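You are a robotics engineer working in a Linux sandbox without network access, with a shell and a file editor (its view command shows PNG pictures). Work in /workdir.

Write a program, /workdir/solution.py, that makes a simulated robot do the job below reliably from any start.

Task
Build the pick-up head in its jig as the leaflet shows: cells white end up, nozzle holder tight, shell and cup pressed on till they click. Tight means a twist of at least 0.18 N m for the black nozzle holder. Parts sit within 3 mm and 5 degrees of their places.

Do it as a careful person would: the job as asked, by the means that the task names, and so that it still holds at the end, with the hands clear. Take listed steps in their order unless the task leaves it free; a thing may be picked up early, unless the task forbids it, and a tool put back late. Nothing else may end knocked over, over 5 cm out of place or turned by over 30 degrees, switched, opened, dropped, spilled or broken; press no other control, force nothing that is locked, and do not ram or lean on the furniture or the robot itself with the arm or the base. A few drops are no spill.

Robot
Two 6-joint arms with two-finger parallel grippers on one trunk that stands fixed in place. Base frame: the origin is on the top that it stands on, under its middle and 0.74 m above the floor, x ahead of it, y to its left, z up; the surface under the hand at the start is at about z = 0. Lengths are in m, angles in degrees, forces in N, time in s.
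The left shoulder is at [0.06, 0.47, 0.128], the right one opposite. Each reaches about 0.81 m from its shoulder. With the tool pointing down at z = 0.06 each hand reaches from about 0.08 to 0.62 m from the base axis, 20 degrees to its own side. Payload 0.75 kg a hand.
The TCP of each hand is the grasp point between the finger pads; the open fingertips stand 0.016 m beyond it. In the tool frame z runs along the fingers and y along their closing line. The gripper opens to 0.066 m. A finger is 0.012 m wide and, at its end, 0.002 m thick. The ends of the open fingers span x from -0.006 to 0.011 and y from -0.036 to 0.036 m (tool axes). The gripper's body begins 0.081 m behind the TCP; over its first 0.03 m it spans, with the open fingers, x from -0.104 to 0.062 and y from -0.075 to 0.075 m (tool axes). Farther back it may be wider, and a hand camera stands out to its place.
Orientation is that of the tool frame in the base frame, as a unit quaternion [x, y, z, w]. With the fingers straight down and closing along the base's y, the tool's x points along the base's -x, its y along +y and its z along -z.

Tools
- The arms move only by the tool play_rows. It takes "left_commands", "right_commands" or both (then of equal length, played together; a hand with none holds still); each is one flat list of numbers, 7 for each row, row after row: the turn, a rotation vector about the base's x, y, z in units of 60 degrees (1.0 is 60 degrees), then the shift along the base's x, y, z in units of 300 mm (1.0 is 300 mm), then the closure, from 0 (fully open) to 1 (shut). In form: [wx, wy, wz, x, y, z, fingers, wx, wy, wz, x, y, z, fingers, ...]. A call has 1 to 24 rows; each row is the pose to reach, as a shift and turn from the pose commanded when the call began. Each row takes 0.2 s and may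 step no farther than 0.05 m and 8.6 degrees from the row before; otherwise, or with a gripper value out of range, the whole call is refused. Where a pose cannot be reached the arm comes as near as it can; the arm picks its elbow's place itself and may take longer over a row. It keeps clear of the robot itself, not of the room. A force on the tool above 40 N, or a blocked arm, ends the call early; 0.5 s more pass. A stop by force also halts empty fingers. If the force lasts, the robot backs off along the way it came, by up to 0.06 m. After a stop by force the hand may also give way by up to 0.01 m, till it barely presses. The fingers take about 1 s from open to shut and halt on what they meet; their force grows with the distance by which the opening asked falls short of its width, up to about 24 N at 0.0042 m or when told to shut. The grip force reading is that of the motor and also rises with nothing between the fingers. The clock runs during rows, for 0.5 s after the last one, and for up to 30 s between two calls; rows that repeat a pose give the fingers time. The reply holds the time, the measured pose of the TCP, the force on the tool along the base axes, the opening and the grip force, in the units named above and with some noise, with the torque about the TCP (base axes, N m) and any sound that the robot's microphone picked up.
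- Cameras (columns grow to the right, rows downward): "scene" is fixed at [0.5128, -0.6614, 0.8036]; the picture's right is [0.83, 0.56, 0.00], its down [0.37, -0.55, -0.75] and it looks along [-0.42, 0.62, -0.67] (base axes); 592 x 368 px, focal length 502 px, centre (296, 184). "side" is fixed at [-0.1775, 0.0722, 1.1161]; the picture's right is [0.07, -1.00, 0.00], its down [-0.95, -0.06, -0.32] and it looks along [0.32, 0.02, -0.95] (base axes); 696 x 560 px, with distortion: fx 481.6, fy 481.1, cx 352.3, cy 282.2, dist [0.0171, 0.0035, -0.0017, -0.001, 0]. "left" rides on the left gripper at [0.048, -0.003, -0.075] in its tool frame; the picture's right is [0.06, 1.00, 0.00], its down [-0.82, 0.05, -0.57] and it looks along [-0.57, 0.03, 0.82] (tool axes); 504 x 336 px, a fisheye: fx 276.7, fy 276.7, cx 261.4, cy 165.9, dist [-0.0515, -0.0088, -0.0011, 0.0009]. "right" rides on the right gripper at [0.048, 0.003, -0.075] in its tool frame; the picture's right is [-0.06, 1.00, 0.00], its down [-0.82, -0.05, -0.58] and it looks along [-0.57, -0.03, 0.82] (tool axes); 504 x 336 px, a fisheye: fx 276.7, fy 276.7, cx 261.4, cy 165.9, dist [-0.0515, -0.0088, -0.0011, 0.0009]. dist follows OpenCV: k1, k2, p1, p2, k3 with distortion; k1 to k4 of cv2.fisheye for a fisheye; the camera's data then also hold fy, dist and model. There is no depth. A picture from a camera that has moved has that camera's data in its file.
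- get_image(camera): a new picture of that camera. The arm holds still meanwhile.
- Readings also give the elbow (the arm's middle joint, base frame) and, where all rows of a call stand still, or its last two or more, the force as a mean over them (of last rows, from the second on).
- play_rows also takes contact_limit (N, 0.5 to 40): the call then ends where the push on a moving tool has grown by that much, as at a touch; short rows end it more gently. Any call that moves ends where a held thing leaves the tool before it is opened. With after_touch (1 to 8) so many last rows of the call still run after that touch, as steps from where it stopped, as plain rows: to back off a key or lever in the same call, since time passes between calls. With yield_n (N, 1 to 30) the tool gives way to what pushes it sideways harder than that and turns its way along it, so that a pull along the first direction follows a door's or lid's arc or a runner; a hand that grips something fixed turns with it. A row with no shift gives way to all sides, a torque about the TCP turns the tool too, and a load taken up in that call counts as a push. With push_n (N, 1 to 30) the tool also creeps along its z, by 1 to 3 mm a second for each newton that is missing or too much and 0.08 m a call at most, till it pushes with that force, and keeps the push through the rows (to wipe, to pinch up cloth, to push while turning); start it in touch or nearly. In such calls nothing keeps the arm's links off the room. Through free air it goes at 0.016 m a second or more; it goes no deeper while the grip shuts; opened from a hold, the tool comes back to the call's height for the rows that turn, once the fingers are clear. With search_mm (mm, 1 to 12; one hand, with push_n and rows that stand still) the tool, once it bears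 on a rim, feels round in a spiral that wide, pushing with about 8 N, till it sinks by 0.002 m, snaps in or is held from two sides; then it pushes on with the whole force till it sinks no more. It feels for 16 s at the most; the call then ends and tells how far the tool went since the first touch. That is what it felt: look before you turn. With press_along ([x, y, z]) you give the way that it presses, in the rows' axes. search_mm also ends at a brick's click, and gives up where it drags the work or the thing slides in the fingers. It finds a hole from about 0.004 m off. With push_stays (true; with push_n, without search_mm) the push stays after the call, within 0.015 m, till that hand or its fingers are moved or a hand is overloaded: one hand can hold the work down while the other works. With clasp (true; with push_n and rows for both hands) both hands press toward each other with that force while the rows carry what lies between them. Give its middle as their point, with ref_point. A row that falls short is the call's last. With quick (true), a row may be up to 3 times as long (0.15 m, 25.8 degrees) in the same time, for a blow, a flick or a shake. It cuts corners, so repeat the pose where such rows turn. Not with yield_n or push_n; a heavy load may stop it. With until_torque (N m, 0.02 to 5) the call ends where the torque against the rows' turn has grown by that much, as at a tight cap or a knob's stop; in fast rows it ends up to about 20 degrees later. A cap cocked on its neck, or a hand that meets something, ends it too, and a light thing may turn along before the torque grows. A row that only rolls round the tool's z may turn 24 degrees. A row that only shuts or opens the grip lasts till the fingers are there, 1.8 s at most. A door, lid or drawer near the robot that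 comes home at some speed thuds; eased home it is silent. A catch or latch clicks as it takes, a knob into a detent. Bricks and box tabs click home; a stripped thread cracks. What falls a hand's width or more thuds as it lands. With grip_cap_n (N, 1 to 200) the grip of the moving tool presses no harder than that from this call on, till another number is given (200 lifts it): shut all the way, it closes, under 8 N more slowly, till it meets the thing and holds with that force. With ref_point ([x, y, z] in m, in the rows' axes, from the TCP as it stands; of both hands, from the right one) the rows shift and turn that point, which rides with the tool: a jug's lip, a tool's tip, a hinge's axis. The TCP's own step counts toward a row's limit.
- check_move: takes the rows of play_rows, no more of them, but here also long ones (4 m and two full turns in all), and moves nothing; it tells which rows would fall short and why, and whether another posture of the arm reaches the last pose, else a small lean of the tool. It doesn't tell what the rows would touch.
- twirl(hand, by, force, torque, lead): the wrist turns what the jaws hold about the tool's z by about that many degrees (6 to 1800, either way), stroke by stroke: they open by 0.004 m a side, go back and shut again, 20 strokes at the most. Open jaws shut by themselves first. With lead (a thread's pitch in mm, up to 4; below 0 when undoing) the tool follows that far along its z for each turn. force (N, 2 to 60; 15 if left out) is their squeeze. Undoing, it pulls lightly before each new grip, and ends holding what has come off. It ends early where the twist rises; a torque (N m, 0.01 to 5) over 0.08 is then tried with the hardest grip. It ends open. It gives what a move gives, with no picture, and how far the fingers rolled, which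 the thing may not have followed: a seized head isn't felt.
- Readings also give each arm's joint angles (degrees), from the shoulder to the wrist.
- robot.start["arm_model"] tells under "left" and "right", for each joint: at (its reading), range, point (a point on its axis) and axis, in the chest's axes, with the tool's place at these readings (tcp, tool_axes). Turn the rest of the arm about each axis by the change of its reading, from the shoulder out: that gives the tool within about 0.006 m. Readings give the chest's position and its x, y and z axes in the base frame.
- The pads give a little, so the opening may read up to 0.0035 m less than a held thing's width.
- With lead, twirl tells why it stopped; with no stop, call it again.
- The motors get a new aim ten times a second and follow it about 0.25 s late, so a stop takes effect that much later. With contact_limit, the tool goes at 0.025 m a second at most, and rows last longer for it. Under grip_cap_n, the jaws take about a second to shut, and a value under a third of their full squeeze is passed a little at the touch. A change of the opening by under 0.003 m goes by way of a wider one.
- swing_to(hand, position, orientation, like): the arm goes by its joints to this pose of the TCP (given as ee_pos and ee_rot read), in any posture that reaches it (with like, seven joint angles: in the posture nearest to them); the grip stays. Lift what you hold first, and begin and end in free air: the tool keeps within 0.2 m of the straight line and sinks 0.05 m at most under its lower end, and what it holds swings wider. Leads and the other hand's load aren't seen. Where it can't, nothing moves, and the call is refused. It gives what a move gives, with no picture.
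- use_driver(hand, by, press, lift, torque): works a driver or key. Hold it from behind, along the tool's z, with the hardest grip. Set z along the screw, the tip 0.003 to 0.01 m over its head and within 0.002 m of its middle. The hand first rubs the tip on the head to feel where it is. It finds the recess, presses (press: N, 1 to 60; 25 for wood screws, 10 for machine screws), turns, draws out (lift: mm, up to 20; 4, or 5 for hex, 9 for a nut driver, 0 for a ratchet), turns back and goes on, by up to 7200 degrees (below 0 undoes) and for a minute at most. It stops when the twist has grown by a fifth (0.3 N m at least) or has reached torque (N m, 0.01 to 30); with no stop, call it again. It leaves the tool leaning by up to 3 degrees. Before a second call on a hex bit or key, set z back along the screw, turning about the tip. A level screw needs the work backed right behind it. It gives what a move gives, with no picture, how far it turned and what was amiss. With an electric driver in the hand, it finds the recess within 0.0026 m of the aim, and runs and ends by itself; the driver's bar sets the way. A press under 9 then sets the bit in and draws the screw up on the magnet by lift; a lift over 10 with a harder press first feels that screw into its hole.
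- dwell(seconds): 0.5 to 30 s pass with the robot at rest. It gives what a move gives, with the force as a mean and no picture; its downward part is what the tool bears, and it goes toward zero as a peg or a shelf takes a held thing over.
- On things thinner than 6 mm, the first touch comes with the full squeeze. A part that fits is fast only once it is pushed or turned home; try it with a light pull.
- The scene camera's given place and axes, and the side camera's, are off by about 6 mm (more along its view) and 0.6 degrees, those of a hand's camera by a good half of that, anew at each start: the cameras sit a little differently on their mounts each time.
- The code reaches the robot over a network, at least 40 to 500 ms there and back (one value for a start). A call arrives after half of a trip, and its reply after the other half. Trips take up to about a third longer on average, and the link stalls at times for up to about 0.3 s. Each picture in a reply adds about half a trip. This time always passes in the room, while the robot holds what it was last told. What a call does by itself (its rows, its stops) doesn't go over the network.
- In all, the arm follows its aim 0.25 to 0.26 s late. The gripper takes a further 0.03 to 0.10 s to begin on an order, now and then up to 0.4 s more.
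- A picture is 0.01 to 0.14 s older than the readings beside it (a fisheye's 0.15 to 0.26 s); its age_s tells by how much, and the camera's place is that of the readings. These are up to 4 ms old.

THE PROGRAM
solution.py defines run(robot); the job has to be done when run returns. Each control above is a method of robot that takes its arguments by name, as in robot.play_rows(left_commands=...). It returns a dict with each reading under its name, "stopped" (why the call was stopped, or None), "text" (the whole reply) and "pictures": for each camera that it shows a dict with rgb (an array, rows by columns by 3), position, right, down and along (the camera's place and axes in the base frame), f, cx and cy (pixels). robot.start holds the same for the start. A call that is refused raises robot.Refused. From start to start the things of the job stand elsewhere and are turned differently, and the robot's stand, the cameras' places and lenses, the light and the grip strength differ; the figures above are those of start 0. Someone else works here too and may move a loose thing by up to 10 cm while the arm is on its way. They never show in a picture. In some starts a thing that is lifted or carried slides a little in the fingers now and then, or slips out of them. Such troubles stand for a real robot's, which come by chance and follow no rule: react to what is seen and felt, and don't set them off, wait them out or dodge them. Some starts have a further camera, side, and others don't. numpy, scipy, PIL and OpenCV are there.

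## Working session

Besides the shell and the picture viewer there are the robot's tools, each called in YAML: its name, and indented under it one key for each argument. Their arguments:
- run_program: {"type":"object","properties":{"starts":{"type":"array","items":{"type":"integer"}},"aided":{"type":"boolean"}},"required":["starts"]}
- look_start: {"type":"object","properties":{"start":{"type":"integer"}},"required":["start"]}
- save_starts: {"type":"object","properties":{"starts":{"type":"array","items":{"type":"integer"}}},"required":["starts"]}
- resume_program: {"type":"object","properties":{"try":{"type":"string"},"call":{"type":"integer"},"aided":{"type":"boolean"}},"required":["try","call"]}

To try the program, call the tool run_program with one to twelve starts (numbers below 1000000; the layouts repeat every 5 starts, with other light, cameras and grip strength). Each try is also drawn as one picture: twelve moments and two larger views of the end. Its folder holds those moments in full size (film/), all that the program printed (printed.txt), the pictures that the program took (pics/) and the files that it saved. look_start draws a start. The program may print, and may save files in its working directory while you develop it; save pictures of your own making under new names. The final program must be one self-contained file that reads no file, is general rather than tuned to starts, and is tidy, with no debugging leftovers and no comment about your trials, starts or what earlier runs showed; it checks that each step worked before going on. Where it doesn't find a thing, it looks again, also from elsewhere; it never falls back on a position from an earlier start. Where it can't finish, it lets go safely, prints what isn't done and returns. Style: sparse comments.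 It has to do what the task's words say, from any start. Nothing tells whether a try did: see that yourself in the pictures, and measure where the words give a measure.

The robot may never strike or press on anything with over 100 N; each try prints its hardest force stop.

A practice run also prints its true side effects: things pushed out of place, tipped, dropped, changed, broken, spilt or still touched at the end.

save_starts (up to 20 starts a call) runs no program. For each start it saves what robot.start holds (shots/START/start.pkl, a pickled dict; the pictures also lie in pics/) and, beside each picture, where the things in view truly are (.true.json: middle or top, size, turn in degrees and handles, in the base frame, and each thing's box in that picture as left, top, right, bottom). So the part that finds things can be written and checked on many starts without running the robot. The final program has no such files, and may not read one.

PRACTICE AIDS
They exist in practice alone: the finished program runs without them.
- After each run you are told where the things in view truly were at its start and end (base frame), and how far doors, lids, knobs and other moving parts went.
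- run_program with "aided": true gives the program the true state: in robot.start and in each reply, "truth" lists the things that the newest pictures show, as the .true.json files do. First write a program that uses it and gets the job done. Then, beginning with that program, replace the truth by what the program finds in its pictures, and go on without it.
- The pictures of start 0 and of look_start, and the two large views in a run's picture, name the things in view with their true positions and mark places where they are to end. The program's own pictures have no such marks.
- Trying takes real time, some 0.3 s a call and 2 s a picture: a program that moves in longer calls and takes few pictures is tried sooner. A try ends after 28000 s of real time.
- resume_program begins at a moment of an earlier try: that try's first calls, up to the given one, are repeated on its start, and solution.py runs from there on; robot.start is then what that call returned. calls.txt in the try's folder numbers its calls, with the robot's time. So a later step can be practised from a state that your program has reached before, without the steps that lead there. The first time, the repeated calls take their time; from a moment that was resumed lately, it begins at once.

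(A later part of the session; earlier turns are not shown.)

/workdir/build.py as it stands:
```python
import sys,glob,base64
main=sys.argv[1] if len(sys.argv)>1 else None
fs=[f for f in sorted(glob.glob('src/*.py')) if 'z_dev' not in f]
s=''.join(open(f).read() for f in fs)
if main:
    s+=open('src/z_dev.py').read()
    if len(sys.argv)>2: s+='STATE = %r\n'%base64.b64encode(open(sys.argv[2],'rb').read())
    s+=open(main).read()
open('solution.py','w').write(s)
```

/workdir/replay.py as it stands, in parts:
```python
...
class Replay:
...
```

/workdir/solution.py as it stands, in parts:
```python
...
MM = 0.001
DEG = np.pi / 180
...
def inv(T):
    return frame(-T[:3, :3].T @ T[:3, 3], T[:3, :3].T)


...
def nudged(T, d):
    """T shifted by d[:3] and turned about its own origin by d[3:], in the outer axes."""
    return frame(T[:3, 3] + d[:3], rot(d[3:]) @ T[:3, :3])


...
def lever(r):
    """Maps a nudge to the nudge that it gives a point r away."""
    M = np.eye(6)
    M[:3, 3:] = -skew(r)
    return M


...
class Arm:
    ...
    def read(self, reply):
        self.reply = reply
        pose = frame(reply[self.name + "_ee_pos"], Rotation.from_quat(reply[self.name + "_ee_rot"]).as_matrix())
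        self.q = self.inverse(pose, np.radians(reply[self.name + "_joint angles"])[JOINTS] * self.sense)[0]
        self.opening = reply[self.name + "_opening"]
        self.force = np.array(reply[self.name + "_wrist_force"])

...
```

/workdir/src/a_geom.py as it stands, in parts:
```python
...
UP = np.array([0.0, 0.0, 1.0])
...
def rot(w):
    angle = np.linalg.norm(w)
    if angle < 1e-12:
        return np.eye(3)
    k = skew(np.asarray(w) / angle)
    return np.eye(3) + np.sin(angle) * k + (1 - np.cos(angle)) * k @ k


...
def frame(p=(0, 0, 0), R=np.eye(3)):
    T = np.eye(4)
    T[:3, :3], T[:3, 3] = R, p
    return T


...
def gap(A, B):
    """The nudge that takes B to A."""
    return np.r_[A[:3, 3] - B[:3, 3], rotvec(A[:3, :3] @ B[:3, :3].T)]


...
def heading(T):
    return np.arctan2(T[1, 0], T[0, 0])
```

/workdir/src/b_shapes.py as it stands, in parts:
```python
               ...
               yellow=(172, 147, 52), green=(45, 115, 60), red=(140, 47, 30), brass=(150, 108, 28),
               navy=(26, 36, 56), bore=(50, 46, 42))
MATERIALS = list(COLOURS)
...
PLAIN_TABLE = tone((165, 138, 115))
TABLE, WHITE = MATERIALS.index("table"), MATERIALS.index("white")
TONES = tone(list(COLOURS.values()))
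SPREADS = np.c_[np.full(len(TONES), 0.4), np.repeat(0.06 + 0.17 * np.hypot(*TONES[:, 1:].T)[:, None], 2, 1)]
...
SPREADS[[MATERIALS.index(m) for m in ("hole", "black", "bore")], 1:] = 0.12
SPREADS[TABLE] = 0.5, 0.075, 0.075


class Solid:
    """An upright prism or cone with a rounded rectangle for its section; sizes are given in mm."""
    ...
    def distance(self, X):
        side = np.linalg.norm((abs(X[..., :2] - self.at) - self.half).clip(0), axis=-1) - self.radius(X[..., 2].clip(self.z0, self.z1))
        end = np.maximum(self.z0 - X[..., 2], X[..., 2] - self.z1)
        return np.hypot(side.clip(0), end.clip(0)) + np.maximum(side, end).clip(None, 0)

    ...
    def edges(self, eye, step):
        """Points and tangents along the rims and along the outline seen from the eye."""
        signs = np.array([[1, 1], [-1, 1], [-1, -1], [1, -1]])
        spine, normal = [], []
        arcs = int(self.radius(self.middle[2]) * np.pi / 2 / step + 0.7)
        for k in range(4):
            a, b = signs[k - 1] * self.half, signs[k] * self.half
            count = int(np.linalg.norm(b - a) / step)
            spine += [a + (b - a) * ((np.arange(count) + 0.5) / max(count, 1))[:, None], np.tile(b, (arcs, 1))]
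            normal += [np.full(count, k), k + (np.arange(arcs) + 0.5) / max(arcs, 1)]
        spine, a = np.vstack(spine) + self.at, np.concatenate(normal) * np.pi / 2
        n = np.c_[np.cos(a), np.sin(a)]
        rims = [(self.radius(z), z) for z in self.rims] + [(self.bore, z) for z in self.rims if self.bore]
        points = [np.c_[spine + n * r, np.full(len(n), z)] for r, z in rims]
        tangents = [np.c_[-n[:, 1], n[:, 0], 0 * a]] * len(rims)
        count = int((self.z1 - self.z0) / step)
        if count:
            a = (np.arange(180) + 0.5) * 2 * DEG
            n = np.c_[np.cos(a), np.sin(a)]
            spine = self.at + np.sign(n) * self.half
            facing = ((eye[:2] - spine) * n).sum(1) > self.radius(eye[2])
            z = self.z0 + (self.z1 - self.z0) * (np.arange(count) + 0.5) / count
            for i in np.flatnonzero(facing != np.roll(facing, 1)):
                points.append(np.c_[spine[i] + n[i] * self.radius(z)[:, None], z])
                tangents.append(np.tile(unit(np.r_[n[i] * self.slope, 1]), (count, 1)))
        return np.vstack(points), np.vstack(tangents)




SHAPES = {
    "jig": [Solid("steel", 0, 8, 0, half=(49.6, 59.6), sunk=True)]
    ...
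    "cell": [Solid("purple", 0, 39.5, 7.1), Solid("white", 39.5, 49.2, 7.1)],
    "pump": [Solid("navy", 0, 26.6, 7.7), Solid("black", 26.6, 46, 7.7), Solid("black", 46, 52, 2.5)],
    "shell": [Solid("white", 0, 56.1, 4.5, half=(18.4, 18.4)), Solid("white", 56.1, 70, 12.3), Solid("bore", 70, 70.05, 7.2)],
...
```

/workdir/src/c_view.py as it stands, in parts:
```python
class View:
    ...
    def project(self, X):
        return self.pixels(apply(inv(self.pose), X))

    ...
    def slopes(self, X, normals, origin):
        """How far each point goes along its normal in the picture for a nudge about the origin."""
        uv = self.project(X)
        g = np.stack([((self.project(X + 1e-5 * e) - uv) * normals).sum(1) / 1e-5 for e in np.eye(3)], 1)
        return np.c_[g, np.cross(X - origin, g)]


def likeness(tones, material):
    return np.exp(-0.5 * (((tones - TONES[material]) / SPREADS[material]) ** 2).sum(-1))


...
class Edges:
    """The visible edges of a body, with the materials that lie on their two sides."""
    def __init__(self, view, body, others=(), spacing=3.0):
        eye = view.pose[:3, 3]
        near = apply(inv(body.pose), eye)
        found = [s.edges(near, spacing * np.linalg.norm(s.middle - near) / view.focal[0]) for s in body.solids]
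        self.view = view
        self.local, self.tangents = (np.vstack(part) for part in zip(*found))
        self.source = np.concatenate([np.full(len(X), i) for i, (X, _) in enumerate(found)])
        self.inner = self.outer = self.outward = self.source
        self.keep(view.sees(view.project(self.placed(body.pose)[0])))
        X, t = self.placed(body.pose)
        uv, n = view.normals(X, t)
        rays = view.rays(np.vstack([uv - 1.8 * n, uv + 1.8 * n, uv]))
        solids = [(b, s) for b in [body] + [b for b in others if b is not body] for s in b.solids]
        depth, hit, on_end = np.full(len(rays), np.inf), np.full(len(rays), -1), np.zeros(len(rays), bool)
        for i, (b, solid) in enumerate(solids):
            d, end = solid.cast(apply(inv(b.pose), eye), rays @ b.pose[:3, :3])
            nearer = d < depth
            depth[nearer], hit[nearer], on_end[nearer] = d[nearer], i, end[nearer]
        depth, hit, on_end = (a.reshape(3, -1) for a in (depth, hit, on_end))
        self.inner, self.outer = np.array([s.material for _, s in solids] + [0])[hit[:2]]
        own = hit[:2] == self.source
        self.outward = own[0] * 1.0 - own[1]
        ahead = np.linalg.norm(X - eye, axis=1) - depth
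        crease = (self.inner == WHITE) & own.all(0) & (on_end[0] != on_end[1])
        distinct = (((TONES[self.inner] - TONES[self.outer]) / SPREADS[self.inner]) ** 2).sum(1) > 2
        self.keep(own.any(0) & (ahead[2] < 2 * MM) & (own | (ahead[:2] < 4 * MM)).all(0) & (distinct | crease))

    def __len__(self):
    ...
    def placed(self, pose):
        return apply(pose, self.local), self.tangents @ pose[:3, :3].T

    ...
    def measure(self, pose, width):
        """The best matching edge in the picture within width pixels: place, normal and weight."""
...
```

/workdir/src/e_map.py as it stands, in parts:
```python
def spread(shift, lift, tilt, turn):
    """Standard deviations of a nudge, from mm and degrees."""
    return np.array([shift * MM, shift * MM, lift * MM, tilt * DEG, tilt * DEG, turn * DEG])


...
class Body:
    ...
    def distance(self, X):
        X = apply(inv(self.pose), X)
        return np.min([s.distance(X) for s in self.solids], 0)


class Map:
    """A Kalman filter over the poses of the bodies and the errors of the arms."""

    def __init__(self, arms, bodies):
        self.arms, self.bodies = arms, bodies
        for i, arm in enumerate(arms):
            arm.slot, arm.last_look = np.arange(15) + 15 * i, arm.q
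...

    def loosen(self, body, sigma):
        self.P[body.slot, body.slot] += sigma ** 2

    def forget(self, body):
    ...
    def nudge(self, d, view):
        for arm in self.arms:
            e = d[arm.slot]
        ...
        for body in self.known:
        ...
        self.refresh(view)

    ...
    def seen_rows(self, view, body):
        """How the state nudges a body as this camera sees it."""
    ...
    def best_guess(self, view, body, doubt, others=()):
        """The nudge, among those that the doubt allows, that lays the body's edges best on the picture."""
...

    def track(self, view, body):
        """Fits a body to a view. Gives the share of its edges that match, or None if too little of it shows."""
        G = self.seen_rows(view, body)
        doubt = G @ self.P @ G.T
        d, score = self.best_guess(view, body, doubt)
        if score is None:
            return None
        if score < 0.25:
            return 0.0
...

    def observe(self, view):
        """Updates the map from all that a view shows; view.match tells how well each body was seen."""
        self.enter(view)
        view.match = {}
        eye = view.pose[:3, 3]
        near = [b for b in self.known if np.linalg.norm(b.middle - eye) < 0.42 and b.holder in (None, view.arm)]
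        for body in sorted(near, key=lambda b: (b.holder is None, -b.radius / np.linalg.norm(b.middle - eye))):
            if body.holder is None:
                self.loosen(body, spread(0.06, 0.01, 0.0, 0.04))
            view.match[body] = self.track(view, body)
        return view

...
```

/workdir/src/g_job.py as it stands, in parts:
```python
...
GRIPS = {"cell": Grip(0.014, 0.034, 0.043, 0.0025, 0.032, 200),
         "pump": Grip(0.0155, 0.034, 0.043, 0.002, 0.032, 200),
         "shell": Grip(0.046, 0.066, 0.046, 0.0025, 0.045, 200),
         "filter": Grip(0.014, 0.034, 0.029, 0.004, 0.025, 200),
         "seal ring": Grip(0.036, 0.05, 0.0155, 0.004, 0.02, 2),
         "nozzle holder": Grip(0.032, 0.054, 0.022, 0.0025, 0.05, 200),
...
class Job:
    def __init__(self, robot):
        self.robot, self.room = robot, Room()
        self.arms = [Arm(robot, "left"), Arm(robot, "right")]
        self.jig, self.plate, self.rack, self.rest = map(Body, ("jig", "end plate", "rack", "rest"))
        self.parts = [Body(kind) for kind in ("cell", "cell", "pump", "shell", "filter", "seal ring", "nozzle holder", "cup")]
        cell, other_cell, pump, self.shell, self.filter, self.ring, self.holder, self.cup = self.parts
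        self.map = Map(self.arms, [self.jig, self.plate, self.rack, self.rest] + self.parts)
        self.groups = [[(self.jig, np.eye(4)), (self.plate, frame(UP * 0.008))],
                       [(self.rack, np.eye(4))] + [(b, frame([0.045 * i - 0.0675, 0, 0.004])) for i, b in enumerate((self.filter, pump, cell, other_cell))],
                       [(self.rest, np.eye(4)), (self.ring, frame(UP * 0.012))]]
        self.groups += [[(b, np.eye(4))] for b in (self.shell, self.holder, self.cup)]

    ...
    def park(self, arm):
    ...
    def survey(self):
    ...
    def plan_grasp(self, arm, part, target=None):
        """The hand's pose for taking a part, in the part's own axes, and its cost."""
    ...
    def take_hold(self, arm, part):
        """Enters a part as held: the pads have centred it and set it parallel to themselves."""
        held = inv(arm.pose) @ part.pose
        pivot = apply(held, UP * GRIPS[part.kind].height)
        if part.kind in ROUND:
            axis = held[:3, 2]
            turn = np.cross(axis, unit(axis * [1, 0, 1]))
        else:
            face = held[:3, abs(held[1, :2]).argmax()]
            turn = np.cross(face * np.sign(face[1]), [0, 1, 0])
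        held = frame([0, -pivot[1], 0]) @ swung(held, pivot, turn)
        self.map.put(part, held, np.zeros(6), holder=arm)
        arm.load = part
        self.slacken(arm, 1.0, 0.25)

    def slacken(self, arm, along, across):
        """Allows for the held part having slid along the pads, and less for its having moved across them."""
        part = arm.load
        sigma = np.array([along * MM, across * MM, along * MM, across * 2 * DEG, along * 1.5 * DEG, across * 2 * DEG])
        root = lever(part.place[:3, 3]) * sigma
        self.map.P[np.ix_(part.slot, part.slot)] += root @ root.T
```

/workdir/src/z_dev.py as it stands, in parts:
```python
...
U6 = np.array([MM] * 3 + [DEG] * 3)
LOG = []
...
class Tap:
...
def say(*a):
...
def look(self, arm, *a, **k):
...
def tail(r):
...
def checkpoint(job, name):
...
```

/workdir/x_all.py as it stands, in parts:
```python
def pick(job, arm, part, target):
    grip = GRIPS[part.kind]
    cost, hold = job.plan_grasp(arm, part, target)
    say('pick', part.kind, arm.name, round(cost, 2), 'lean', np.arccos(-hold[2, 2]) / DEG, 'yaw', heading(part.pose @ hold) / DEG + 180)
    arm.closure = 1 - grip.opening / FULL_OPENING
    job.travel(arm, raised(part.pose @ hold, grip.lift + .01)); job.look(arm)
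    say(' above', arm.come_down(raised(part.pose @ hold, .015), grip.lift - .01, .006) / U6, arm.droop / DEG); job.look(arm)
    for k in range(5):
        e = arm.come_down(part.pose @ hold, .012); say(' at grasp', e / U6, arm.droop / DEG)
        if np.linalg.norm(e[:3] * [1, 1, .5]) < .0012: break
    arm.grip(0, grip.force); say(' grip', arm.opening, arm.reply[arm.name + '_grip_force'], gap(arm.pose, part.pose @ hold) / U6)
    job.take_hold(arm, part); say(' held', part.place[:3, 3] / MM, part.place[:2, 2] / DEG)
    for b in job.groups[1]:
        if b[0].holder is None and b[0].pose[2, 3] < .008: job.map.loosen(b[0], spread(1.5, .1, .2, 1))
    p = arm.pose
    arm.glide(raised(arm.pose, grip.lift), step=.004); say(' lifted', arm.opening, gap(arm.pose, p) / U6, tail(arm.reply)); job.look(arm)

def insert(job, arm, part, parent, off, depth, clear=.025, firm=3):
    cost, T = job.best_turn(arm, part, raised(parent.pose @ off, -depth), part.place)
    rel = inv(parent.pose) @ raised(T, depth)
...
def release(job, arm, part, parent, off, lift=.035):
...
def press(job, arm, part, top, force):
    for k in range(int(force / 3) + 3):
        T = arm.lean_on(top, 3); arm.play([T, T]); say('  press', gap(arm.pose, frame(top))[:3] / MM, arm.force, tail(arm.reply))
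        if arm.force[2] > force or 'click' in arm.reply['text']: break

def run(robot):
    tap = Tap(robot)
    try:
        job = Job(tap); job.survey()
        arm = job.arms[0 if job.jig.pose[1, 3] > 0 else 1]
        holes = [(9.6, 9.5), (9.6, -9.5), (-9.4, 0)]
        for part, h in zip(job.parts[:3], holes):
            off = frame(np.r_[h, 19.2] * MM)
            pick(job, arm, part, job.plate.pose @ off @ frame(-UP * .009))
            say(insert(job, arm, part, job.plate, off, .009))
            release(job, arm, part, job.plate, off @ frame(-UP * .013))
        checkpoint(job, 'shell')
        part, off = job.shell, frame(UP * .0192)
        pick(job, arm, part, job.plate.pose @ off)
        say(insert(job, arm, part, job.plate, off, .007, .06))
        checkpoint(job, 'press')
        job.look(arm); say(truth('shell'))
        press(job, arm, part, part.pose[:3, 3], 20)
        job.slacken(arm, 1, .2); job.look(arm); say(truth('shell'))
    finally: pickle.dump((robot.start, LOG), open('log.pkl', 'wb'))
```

View /workdir/v/a.png

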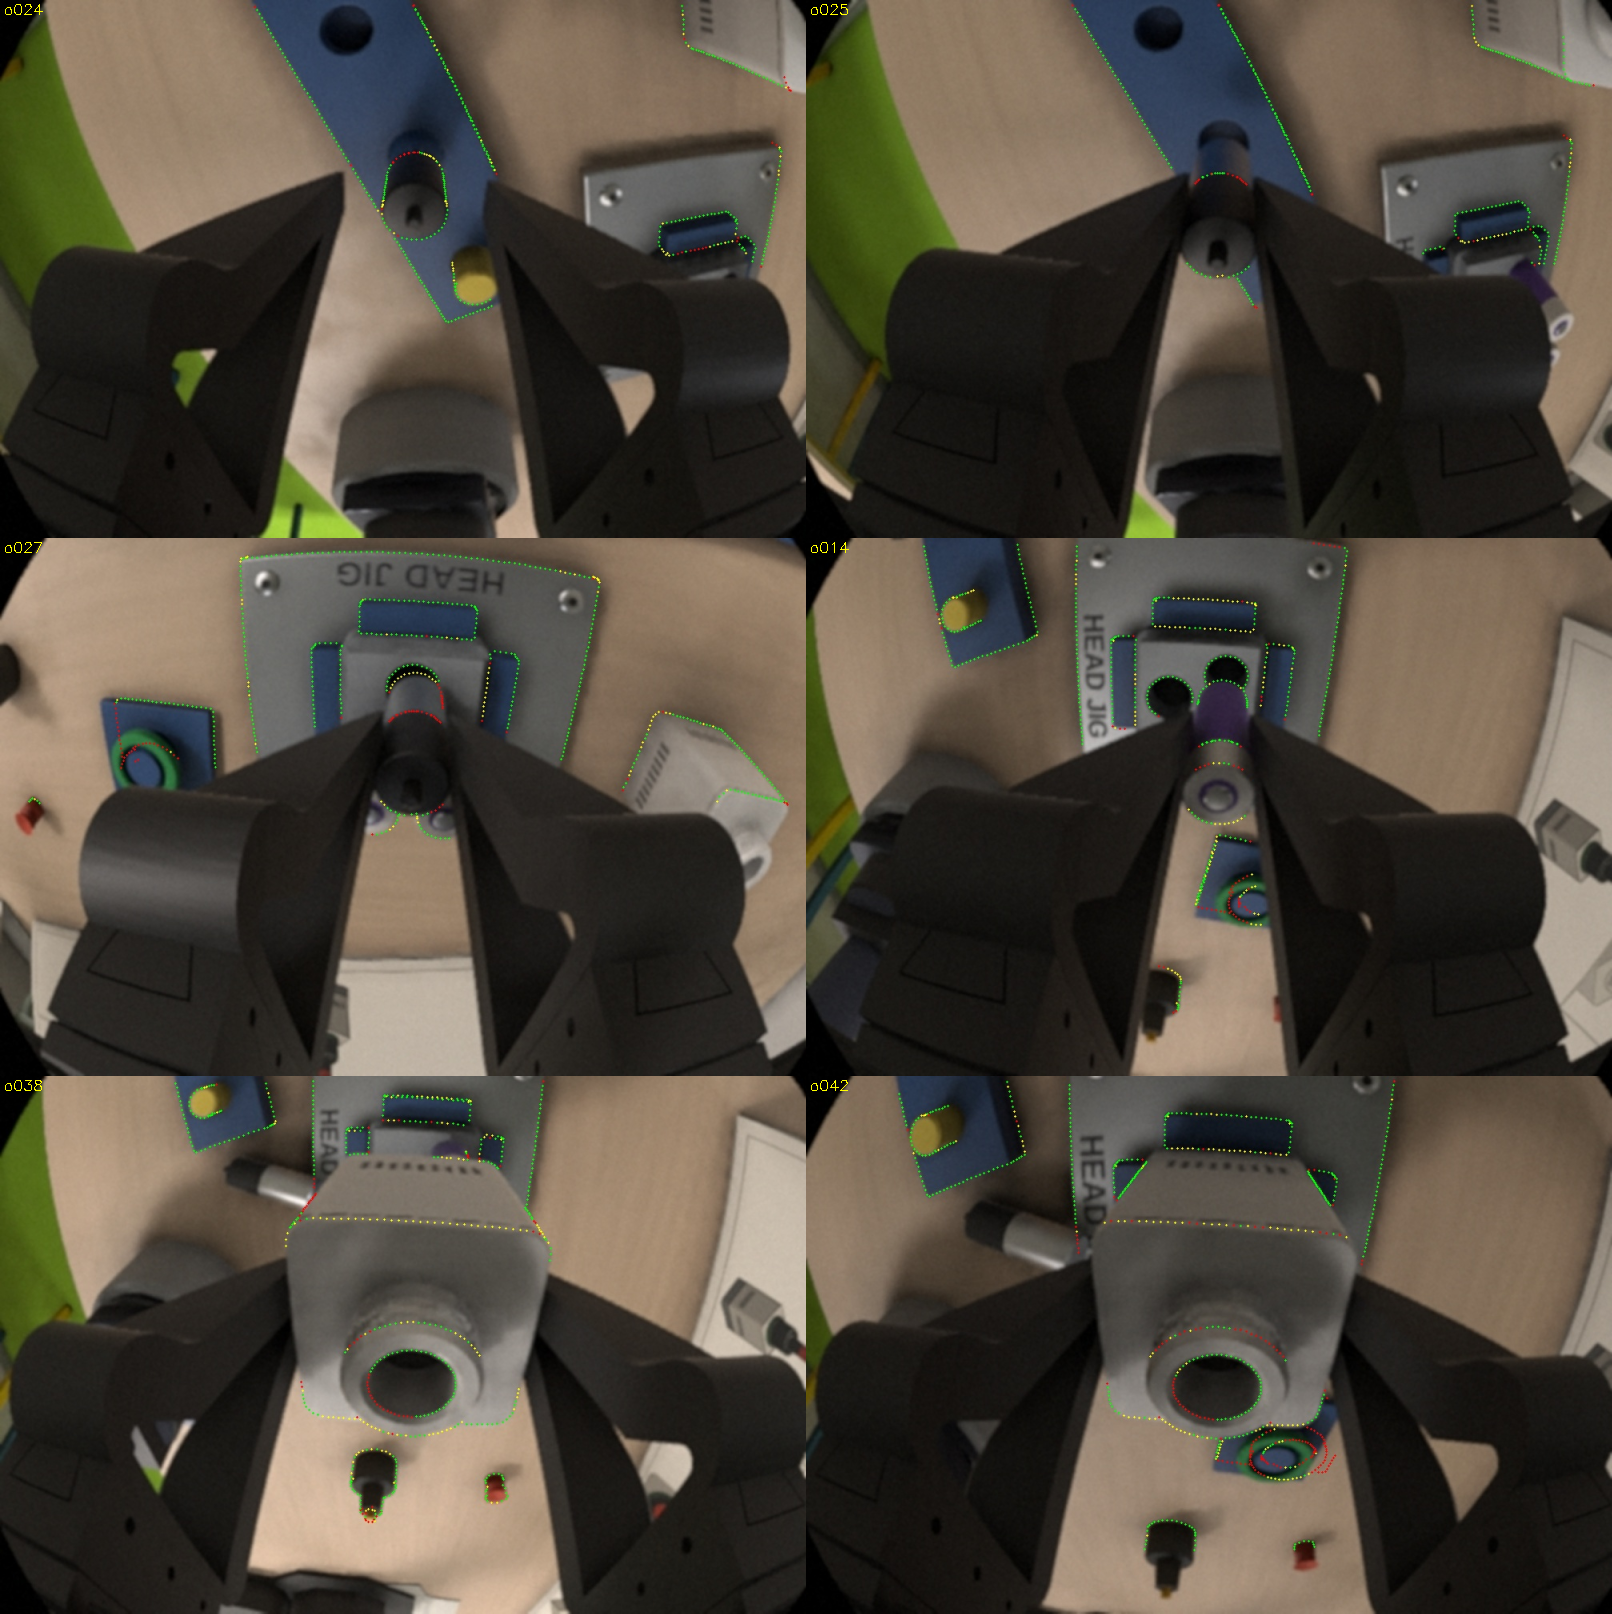

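```bash
cd /workdir; python3 - <<'E'
s=open('src/b_shapes.py').read()
s=s.replace('navy=(26, 36, 56), bore=(50, 46, 42))','mirror=(70, 70, 75), bore=(50, 46, 42))')
s=s.replace('TABLE, WHITE = MATERIALS.index("table"), MATERIALS.index("white")','TABLE, WHITE, MIRROR = (MATERIALS.index(m) for m in ("table", "white", "mirror"))')
s=s.replace('SPREADS[TABLE] = 0.5, 0.075, 0.075\n','SPREADS[TABLE] = 0.5, 0.075, 0.075\nSPREADS[MIRROR] = 1.5, 1, 1\n')
s=s.replace('Solid("navy"','Solid("mirror"')
s=s.replace("np.vstack(tangents)\n\n\n\n\nSHAPES","np.vstack(tangents)\n\n\nSHAPES")
open('src/b_shapes.py','w').write(s)
s=open('src/c_view.py').read()
s=s.replace("    return np.exp(-0.5 * (((tones - TONES[material]) / SPREADS[material]) ** 2).sum(-1))",
"    return np.exp(-0.5 * (((tones - TONES[material]) / SPREADS[material]) ** 2).sum(-1) - 2.0 * (material == MIRROR))")
s=s.replace("""** 2).sum(1) > 2
""","""** 2).sum(1) > 2
        distinct |= (self.inner == MIRROR) != (self.outer == MIRROR)
""")
open('src/c_view.py','w').write(s)
s=open('src/e_map.py').read()
a=s.index("    def track(self"); b=s.index("    def observe(")
s=s[:a]+'''    def fit(self, view, body, doubt):
        """Fits a body to a view, within the doubt about its pose. Gives None if too little of it shows."""
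        d, score = self.best_guess(view, body, doubt)
        if score is None:
            return None
        if score < 0.25:
            return Fit(0.0, 0, None, None)
        expected = body.pose
        for width in (3.0, 2.0, 2.0):
            body.pose = nudged(expected, d)
            edges = Edges(view, body, self.known)
            body.pose = expected
            if len(edges) < 10:
                return None
            target, n, merit = edges.measure(nudged(expected, d), width)
            # Blur and shade move all the edges of a solid in or out by a part of a pixel.
            swell = (edges.source[:, None] == np.arange(len(body.solids))) * edges.outward[:, None]
            grown = np.zeros(len(body.solids))
            for _ in range(3):
                pose = nudged(expected, d)
                X = edges.placed(pose)[0]
                miss = ((target - view.project(X)) * n).sum(1)
                J = view.slopes(X, n, pose[:3, 3])
                weight = merit / (1 + ((miss - swell @ grown) / (0.3 * width)) ** 2) * min(3.0, 120 / len(edges))
                K = np.c_[J, swell]
                A, b = K.T @ (K * weight[:, None]), K.T @ (weight * (miss + J @ d))
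                own = np.linalg.inv(A[6:, 6:] + np.eye(len(grown)) / 0.4 ** 2)
                info, pull = A[:6, :6] - A[:6, 6:] @ own @ A[6:, :6], b[:6] - A[:6, 6:] @ own @ b[6:]
                gain = np.linalg.inv(np.eye(6) + info @ doubt)
                d = doubt @ gain @ pull
                grown = own @ (b[6:] - A[6:, :6] @ d)
        share = ((merit > 0) & (abs(miss - swell @ grown) < 1)).mean()
        return Fit(share if d @ gain @ pull < 45 else min(share, 0.4), len(edges), gain @ info, gain @ pull)

    def track(self, view, body):
        """Corrects the map by one body in a view. Gives the share of its edges that match."""
        G = self.seen_rows(view, body)
        fit = self.fit(view, body, G @ self.P @ G.T)
        if fit is None:
            return None
        if fit.share < 0.8:
            wider = self.P.copy()
            wider[np.ix_(body.slot, body.slot)] += body.leeway(3.0, 0.3)
            moved = self.fit(view, body, G @ wider @ G.T)
            if moved and moved.edges > 20 and moved.share > max(fit.share + 0.15, 0.6):
                fit, self.P = moved, wider
        if fit.share >= 0.45:
            cross = self.P @ G.T
            self.P = self.P - cross @ fit.info @ cross.T
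            self.P = (self.P + self.P.T) / 2
            self.nudge(cross @ fit.pull, view)
        return fit.share

'''+s[b:]
s=s.replace('''        return np.min([s.distance(X) for s in self.solids], 0)
''','''        return np.min([s.distance(X) for s in self.solids], 0)

    def leeway(self, along, across):
        """The doubt that comes of sliding, by so many mm, along the bench or the pads and across them."""
        if self.holder is None:
            return np.diag(spread(along, across, across, along) ** 2)
        root = lever(self.place[:3, 3]) * [along * MM, across * MM, along * MM, across * 2 * DEG, along * 1.5 * DEG, across * 2 * DEG]
        return root @ root.T
''')
s=s.replace('''    def loosen(self, body, sigma):
        self.P[body.slot, body.slot] += sigma ** 2
''','''    def loosen(self, body, along, across):
        self.P[np.ix_(body.slot, body.slot)] += body.leeway(along, across)
''')
s=s.replace("self.loosen(body, spread(0.06, 0.01, 0.0, 0.04))","self.loosen(body, 0.05, 0.005)")
s=s.replace('''"nozzle holder", "cup")
''','''"nozzle holder", "cup")
Fit = namedtuple("Fit", "share edges info pull")
''')
open('src/e_map.py','w').write(s)
s=open('src/g_job.py').read()
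s=s[:s.index("\n    def slacken")].replace("self.slacken(arm, 1.0, 0.25)","self.map.loosen(part, 1.0, 0.25)")
open('src/g_job.py','w').write(s)
s=open('x_all.py').read()
import re
s=re.sub(r"job\.slacken\(arm, ","job.map.loosen(arm.load, ",s).replace("job.map.loosen(b[0], spread(1.5, .1, .2, 1))","job.map.loosen(b[0], 1.5, .1)")
open('x_all.py','w').write(s)
E
python3 build.py x_all.py; cat > t5.py <<'E'
# open-loop replay of a run's pictures is not possible once decisions differ; this replays until the first mismatch
import solution as S, sys, os, time
from replay import Replay
r=Replay(sys.argv[1]); os.makedirs('/tmp/rp',exist_ok=True); os.chdir('/tmp/rp'); t=time.time()
try: S.run(r)
except (Replay.End, AssertionError) as e: print('end',e)
print(time.time()-t); print('\n'.join(l[:200] for l in S.OUT if 'look' in l))
E
python3 t5.py 015_start0
```

```text
end ('play_rows', 'get_image', 85)
10.27653193473816
 look11 c32 [-0.05  0.87  0.81  0.02 -0.22 -0.44] rack:0.98 jig:0.81 shel:0.65 cell:0.90 cell:0.87 pump:0.60 
 look12 c34 [-0.23  0.02  0.17 -0.04  0.01  0.  ] rack:0.98 jig:0.82 shel:0.66 cell:0.83 cell:0.73 pump:0.47 
 look13 c39 [ 0.02 -0.01  0.04  0.03  0.04  0.  ] cell:0.71 rack:0.93 jig:0.93 shel:0.74 cell:0.90 held [ 2.    0.58 41.57] [ 0.65 -0.66]
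 look14 c41 [-0.73 -0.22 -0.32  0.04  0.1   0.11] cell:0.74 jig:0.77 rack:0.96 end :0.89 rest:1.00 seal:0.69 nozz:0.88 filt:0.88 held [ 1.97  0.49 41.43] [ 0.88 -0.57]
 look15 c43 [-0.28 -0.15  0.09 -0.02  0.09  0.03] cell:0.61 jig:0.78 rack:0.99 end :0.82 rest:1.00 seal:0.83 nozz:1.00 pump:0.00 filt:0.88 held [ 2.07  0.48 41.5 ] [ 0.72 -0.57]
 look16 c55 [ 0.12  0.04 -0.09  0.03  0.   -0.09] jig:0.76 rack:0.97 end :0.86 rest:0.95 seal:0.70 cell:0.74 nozz:1.00 pump:0.47 filt:0.88 cup:0.70 
 look17 c57 [ 0.4  -0.1   0.76 -0.03 -0.2   0.05] rack:0.98 shel:0.59 cell:0.98 
 look18 c59 [-0.47  0.24 -0.37  0.01  0.02 -0.05] rack:0.94 shel:0.64 cell:0.86 
 look19 c63 [ 0.17 -0.03  0.4  -0.01 -0.03  0.01] cell:0.73 rack:0.98 shel:0.76 held [-6.73  0.14 41.6 ] [12.26 -0.12]
 look20 c65 [-0.21 -0.82 -0.67 -0.03  0.12  0.07] cell:0.84 jig:0.97 rack:0.80 end :0.89 rest:1.00 seal:0.71 cell:0.26 filt:0.90 held [-6.58  0.11 41.55] [12.15 -0.04]
 look21 c67 [-0.14  0.23 -0.22  0.02  0.09 -0.09] cell:0.79 jig:0.99 rack:0.80 end :0.77 rest:1.00 seal:0.76 cell:0.00 filt:0.97 held [-6.58  0.12 41.47] [12.22 -0.04]
 look22 c77 [ 0.47 -0.26  0.19 -0.12  0.05  0.07] jig:0.93 rack:0.94 end :0.79 rest:0.96 seal:0.64 cell:0.00 cell:0.68 filt:0.97 
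 look23 c79 [-0.46  0.07  0.51  0.14 -0.16  0.06] rack:0.97 jig:0.89 shel:0.95 end :1.00 pump:0.70 filt:0.79 
 look24 c81 [-0.1   0.22 -0.31 -0.01  0.    0.03] rack:0.98 jig:0.85 shel:0.87 pump:0.65 filt:0.83 
```

```bash
cd /workdir; python3 - <<'E'
s=open('x_all.py').read()
s=s[:s.index("def run(")]
s=s.replace("def pick(job, arm, part, target):\n    grip = GRIPS[part.kind]\n    cost, hold = job.plan_grasp(arm, part, target)\n",
"""def pick(job, part, target):
    grip = GRIPS[part.kind]
    plans = [job.plan_grasp(a, part, target) + (a,) for a in job.arms]; say([round(p[0], 2) for p in plans])
    cost, hold, arm = min(plans, key=lambda p: p[0])
    for a in job.arms:
        if a is not arm and a.pose[0, 3] < .25: job.park(a)
""").replace("tail(arm.reply)); job.look(arm)\n\ndef insert","tail(arm.reply)); job.look(arm)\n    return arm\n\ndef insert")
s=s.replace("'click' in arm.reply['text']","'heard' in arm.reply['text']")
open('x_lib.py','w').write(s)
open('x_all.py','w').write(s+'''
def run(robot):
    tap = Tap(robot)
    try:
        job = Job(tap); job.survey()
        holes = [(9.6, 9.5), (9.6, -9.5), (-9.4, 0)]
        for part, h in zip(job.parts[:3], holes):
            off = frame(np.r_[h, 19.2] * MM)
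            arm = pick(job, part, job.plate.pose @ off @ frame(-UP * .009))
            say(insert(job, arm, part, job.plate, off, .009))
            release(job, arm, part, job.plate, off @ frame(-UP * .013))
        checkpoint(job, 'shell')
        part, off = job.shell, frame(UP * .0192)
        arm = pick(job, part, job.plate.pose @ off)
        say(insert(job, arm, part, job.plate, off, .007, .06))
        release(job, arm, part, job.plate, frame(UP * .0125 , rot(UP * np.pi / 2 * round(heading(inv(job.plate.pose) @ part.pose) / (np.pi / 2)))), .05)
        checkpoint(job, 'filter')
        part, off = job.filter, frame(UP * .07)
        arm = pick(job, part, job.shell.pose @ off @ frame(-UP * .008))
        say(insert(job, arm, part, job.shell, off, .008))
        release(job, arm, part, job.shell, off @ frame(-UP * .02)); job.map.loosen(part, .1, 3); job.look(arm); say(gap(part.pose, job.shell.pose) / U6)
        checkpoint(job, 'ring')
        part = job.ring
        arm = pick(job, part, job.shell.pose @ off @ frame(-UP * .008))
        checkpoint(job, 'ring2')
        say(insert(job, arm, part, job.shell, off, .006))
        job.look(arm)
        release(job, arm, part, job.shell, frame(UP * .0561))
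        checkpoint(job, 'holder')
    finally: pickle.dump((robot.start, LOG), open('log.pkl', 'wb'))
''')
E
python3 build.py x_all.py
```

```text
(no output)
```

run_program:
  starts: [0]
  aided: true

```text
start 0: the program ran to its end; ended at 411 s after 267 calls; force stops 0; side effects: none; picture: runs/016_start0/film.png
truly, at the start (base frame, m): purple cell middle [0.015, 0.256, 0.029], turned 103.0 degrees; purple cell middle [0.026, 0.212, 0.029], turned 103.0 degrees; small air pump middle [0.036, 0.168, 0.03], turned 103.0 degrees; yellow filter middle [0.046, 0.124, 0.016], turned 103.0 degrees; green seal ring middle [0.171, -0.023, 0.015], turned 82.0 degrees; white shell middle [0.164, 0.212, 0.035], turned -95.0 degrees; black nozzle holder middle [0.117, -0.131, 0.026], turned 128.0 degrees; red suction cup middle [0.211, -0.146, 0.009], turned 115.0 degrees; leaflet middle [0.439, -0.53, 0.133], turned -90.0 degrees; white sample box right lid wing middle [0.201, -0.499, 0.002], turned to 0.0 degrees (shut 90.0, open 0.0); white sample box right back ear middle [0.212, -0.6, 0.002], turned to 0.0 degrees (shut 90.0, open 0.0); white sample box right side middle [0.212, -0.702, 0.002], turned to -0.0 degrees (shut 90.0, open 0.0); white sample box lid middle [0.1, -0.502, 0.002], turned to -0.0 degrees (shut 90.0, open 0.0); white sample box lid flap middle [0.1, -0.41, 0.002], turned to 0.0 degrees (shut 90.0, open 0.0); white sample box back wall middle [0.1, -0.599, 0.002], turned to -0.0 degrees (shut 90.0, open 0.0); grey end plate middle [0.14, 0.09, 0.018], turned -90.0 degrees
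truly, at the end (base frame, m): purple cell middle [0.15, 0.08, 0.039], turned 129.0 degrees; purple cell middle [0.15, 0.099, 0.039], turned 123.0 degrees; small air pump middle [0.13, 0.089, 0.04], turned -148.0 degrees; yellow filter middle [0.14, 0.089, 0.088], turned 116.0 degrees; green seal ring middle [0.171, -0.021, 0.015], turned 81.0 degrees; white shell middle [0.14, 0.09, 0.055], turned -179.0 degrees; black nozzle holder middle [0.117, -0.131, 0.026], turned 128.0 degrees; red suction cup middle [0.211, -0.146, 0.009], turned 115.0 degrees; grey end plate middle [0.14, 0.09, 0.018], turned -90.0 degrees; seal rest middle [0.171, -0.022, 0.008], turned -98.0 degrees; parts block middle [0.031, 0.196, 0.007], turned -77.0 degrees; leaflet middle [0.439, -0.53, 0.133], turned -90.0 degrees; leaflet middle [0.425, -0.046, 0.133], turned -83.0 degrees; white sample box right lid wing middle [0.201, -0.499, 0.002], turned to 0.0 degrees (shut 90.0, open 0.0); white sample box lid flap middle [0.1, -0.41, 0.002], turned to 0.0 degrees (shut 90.0, open 0.0); white sample box lid middle [0.1, -0.502, 0.002], turned to -0.0 degrees (shut 90.0, open 0.0)
truly, parts that move: white sample box right lid wing turns from 90 (shut) to 0 (open) degrees: 0 at the start, 0 to 0 on the way, 0 at the end; white sample box right back ear turns from 90 (shut) to 0 (open) degrees: 0 at the start, 0 to 0 on the way, 0 at the end; white sample box right side turns from 90 (shut) to 0 (open) degrees: -0 at the start, -0 to -0 on the way, -0 at the end; white sample box lid turns from 90 (shut) to 0 (open) degrees: -0 at the start, -0 to -0 on the way, -0 at the end; white sample box lid flap turns from 90 (shut) to 0 (open) degrees: 0 at the start, 0 to 0 on the way, 0 at the end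; white sample box back wall turns from 90 (shut) to 0 (open) degrees: -0 at the start, -0 to -0 on the way, -0 at the end; white sample box left back ear turns from 90 (shut) to 0 (open) degrees: 0 at the start, 0 to 0 on the way, 0 at the end
```

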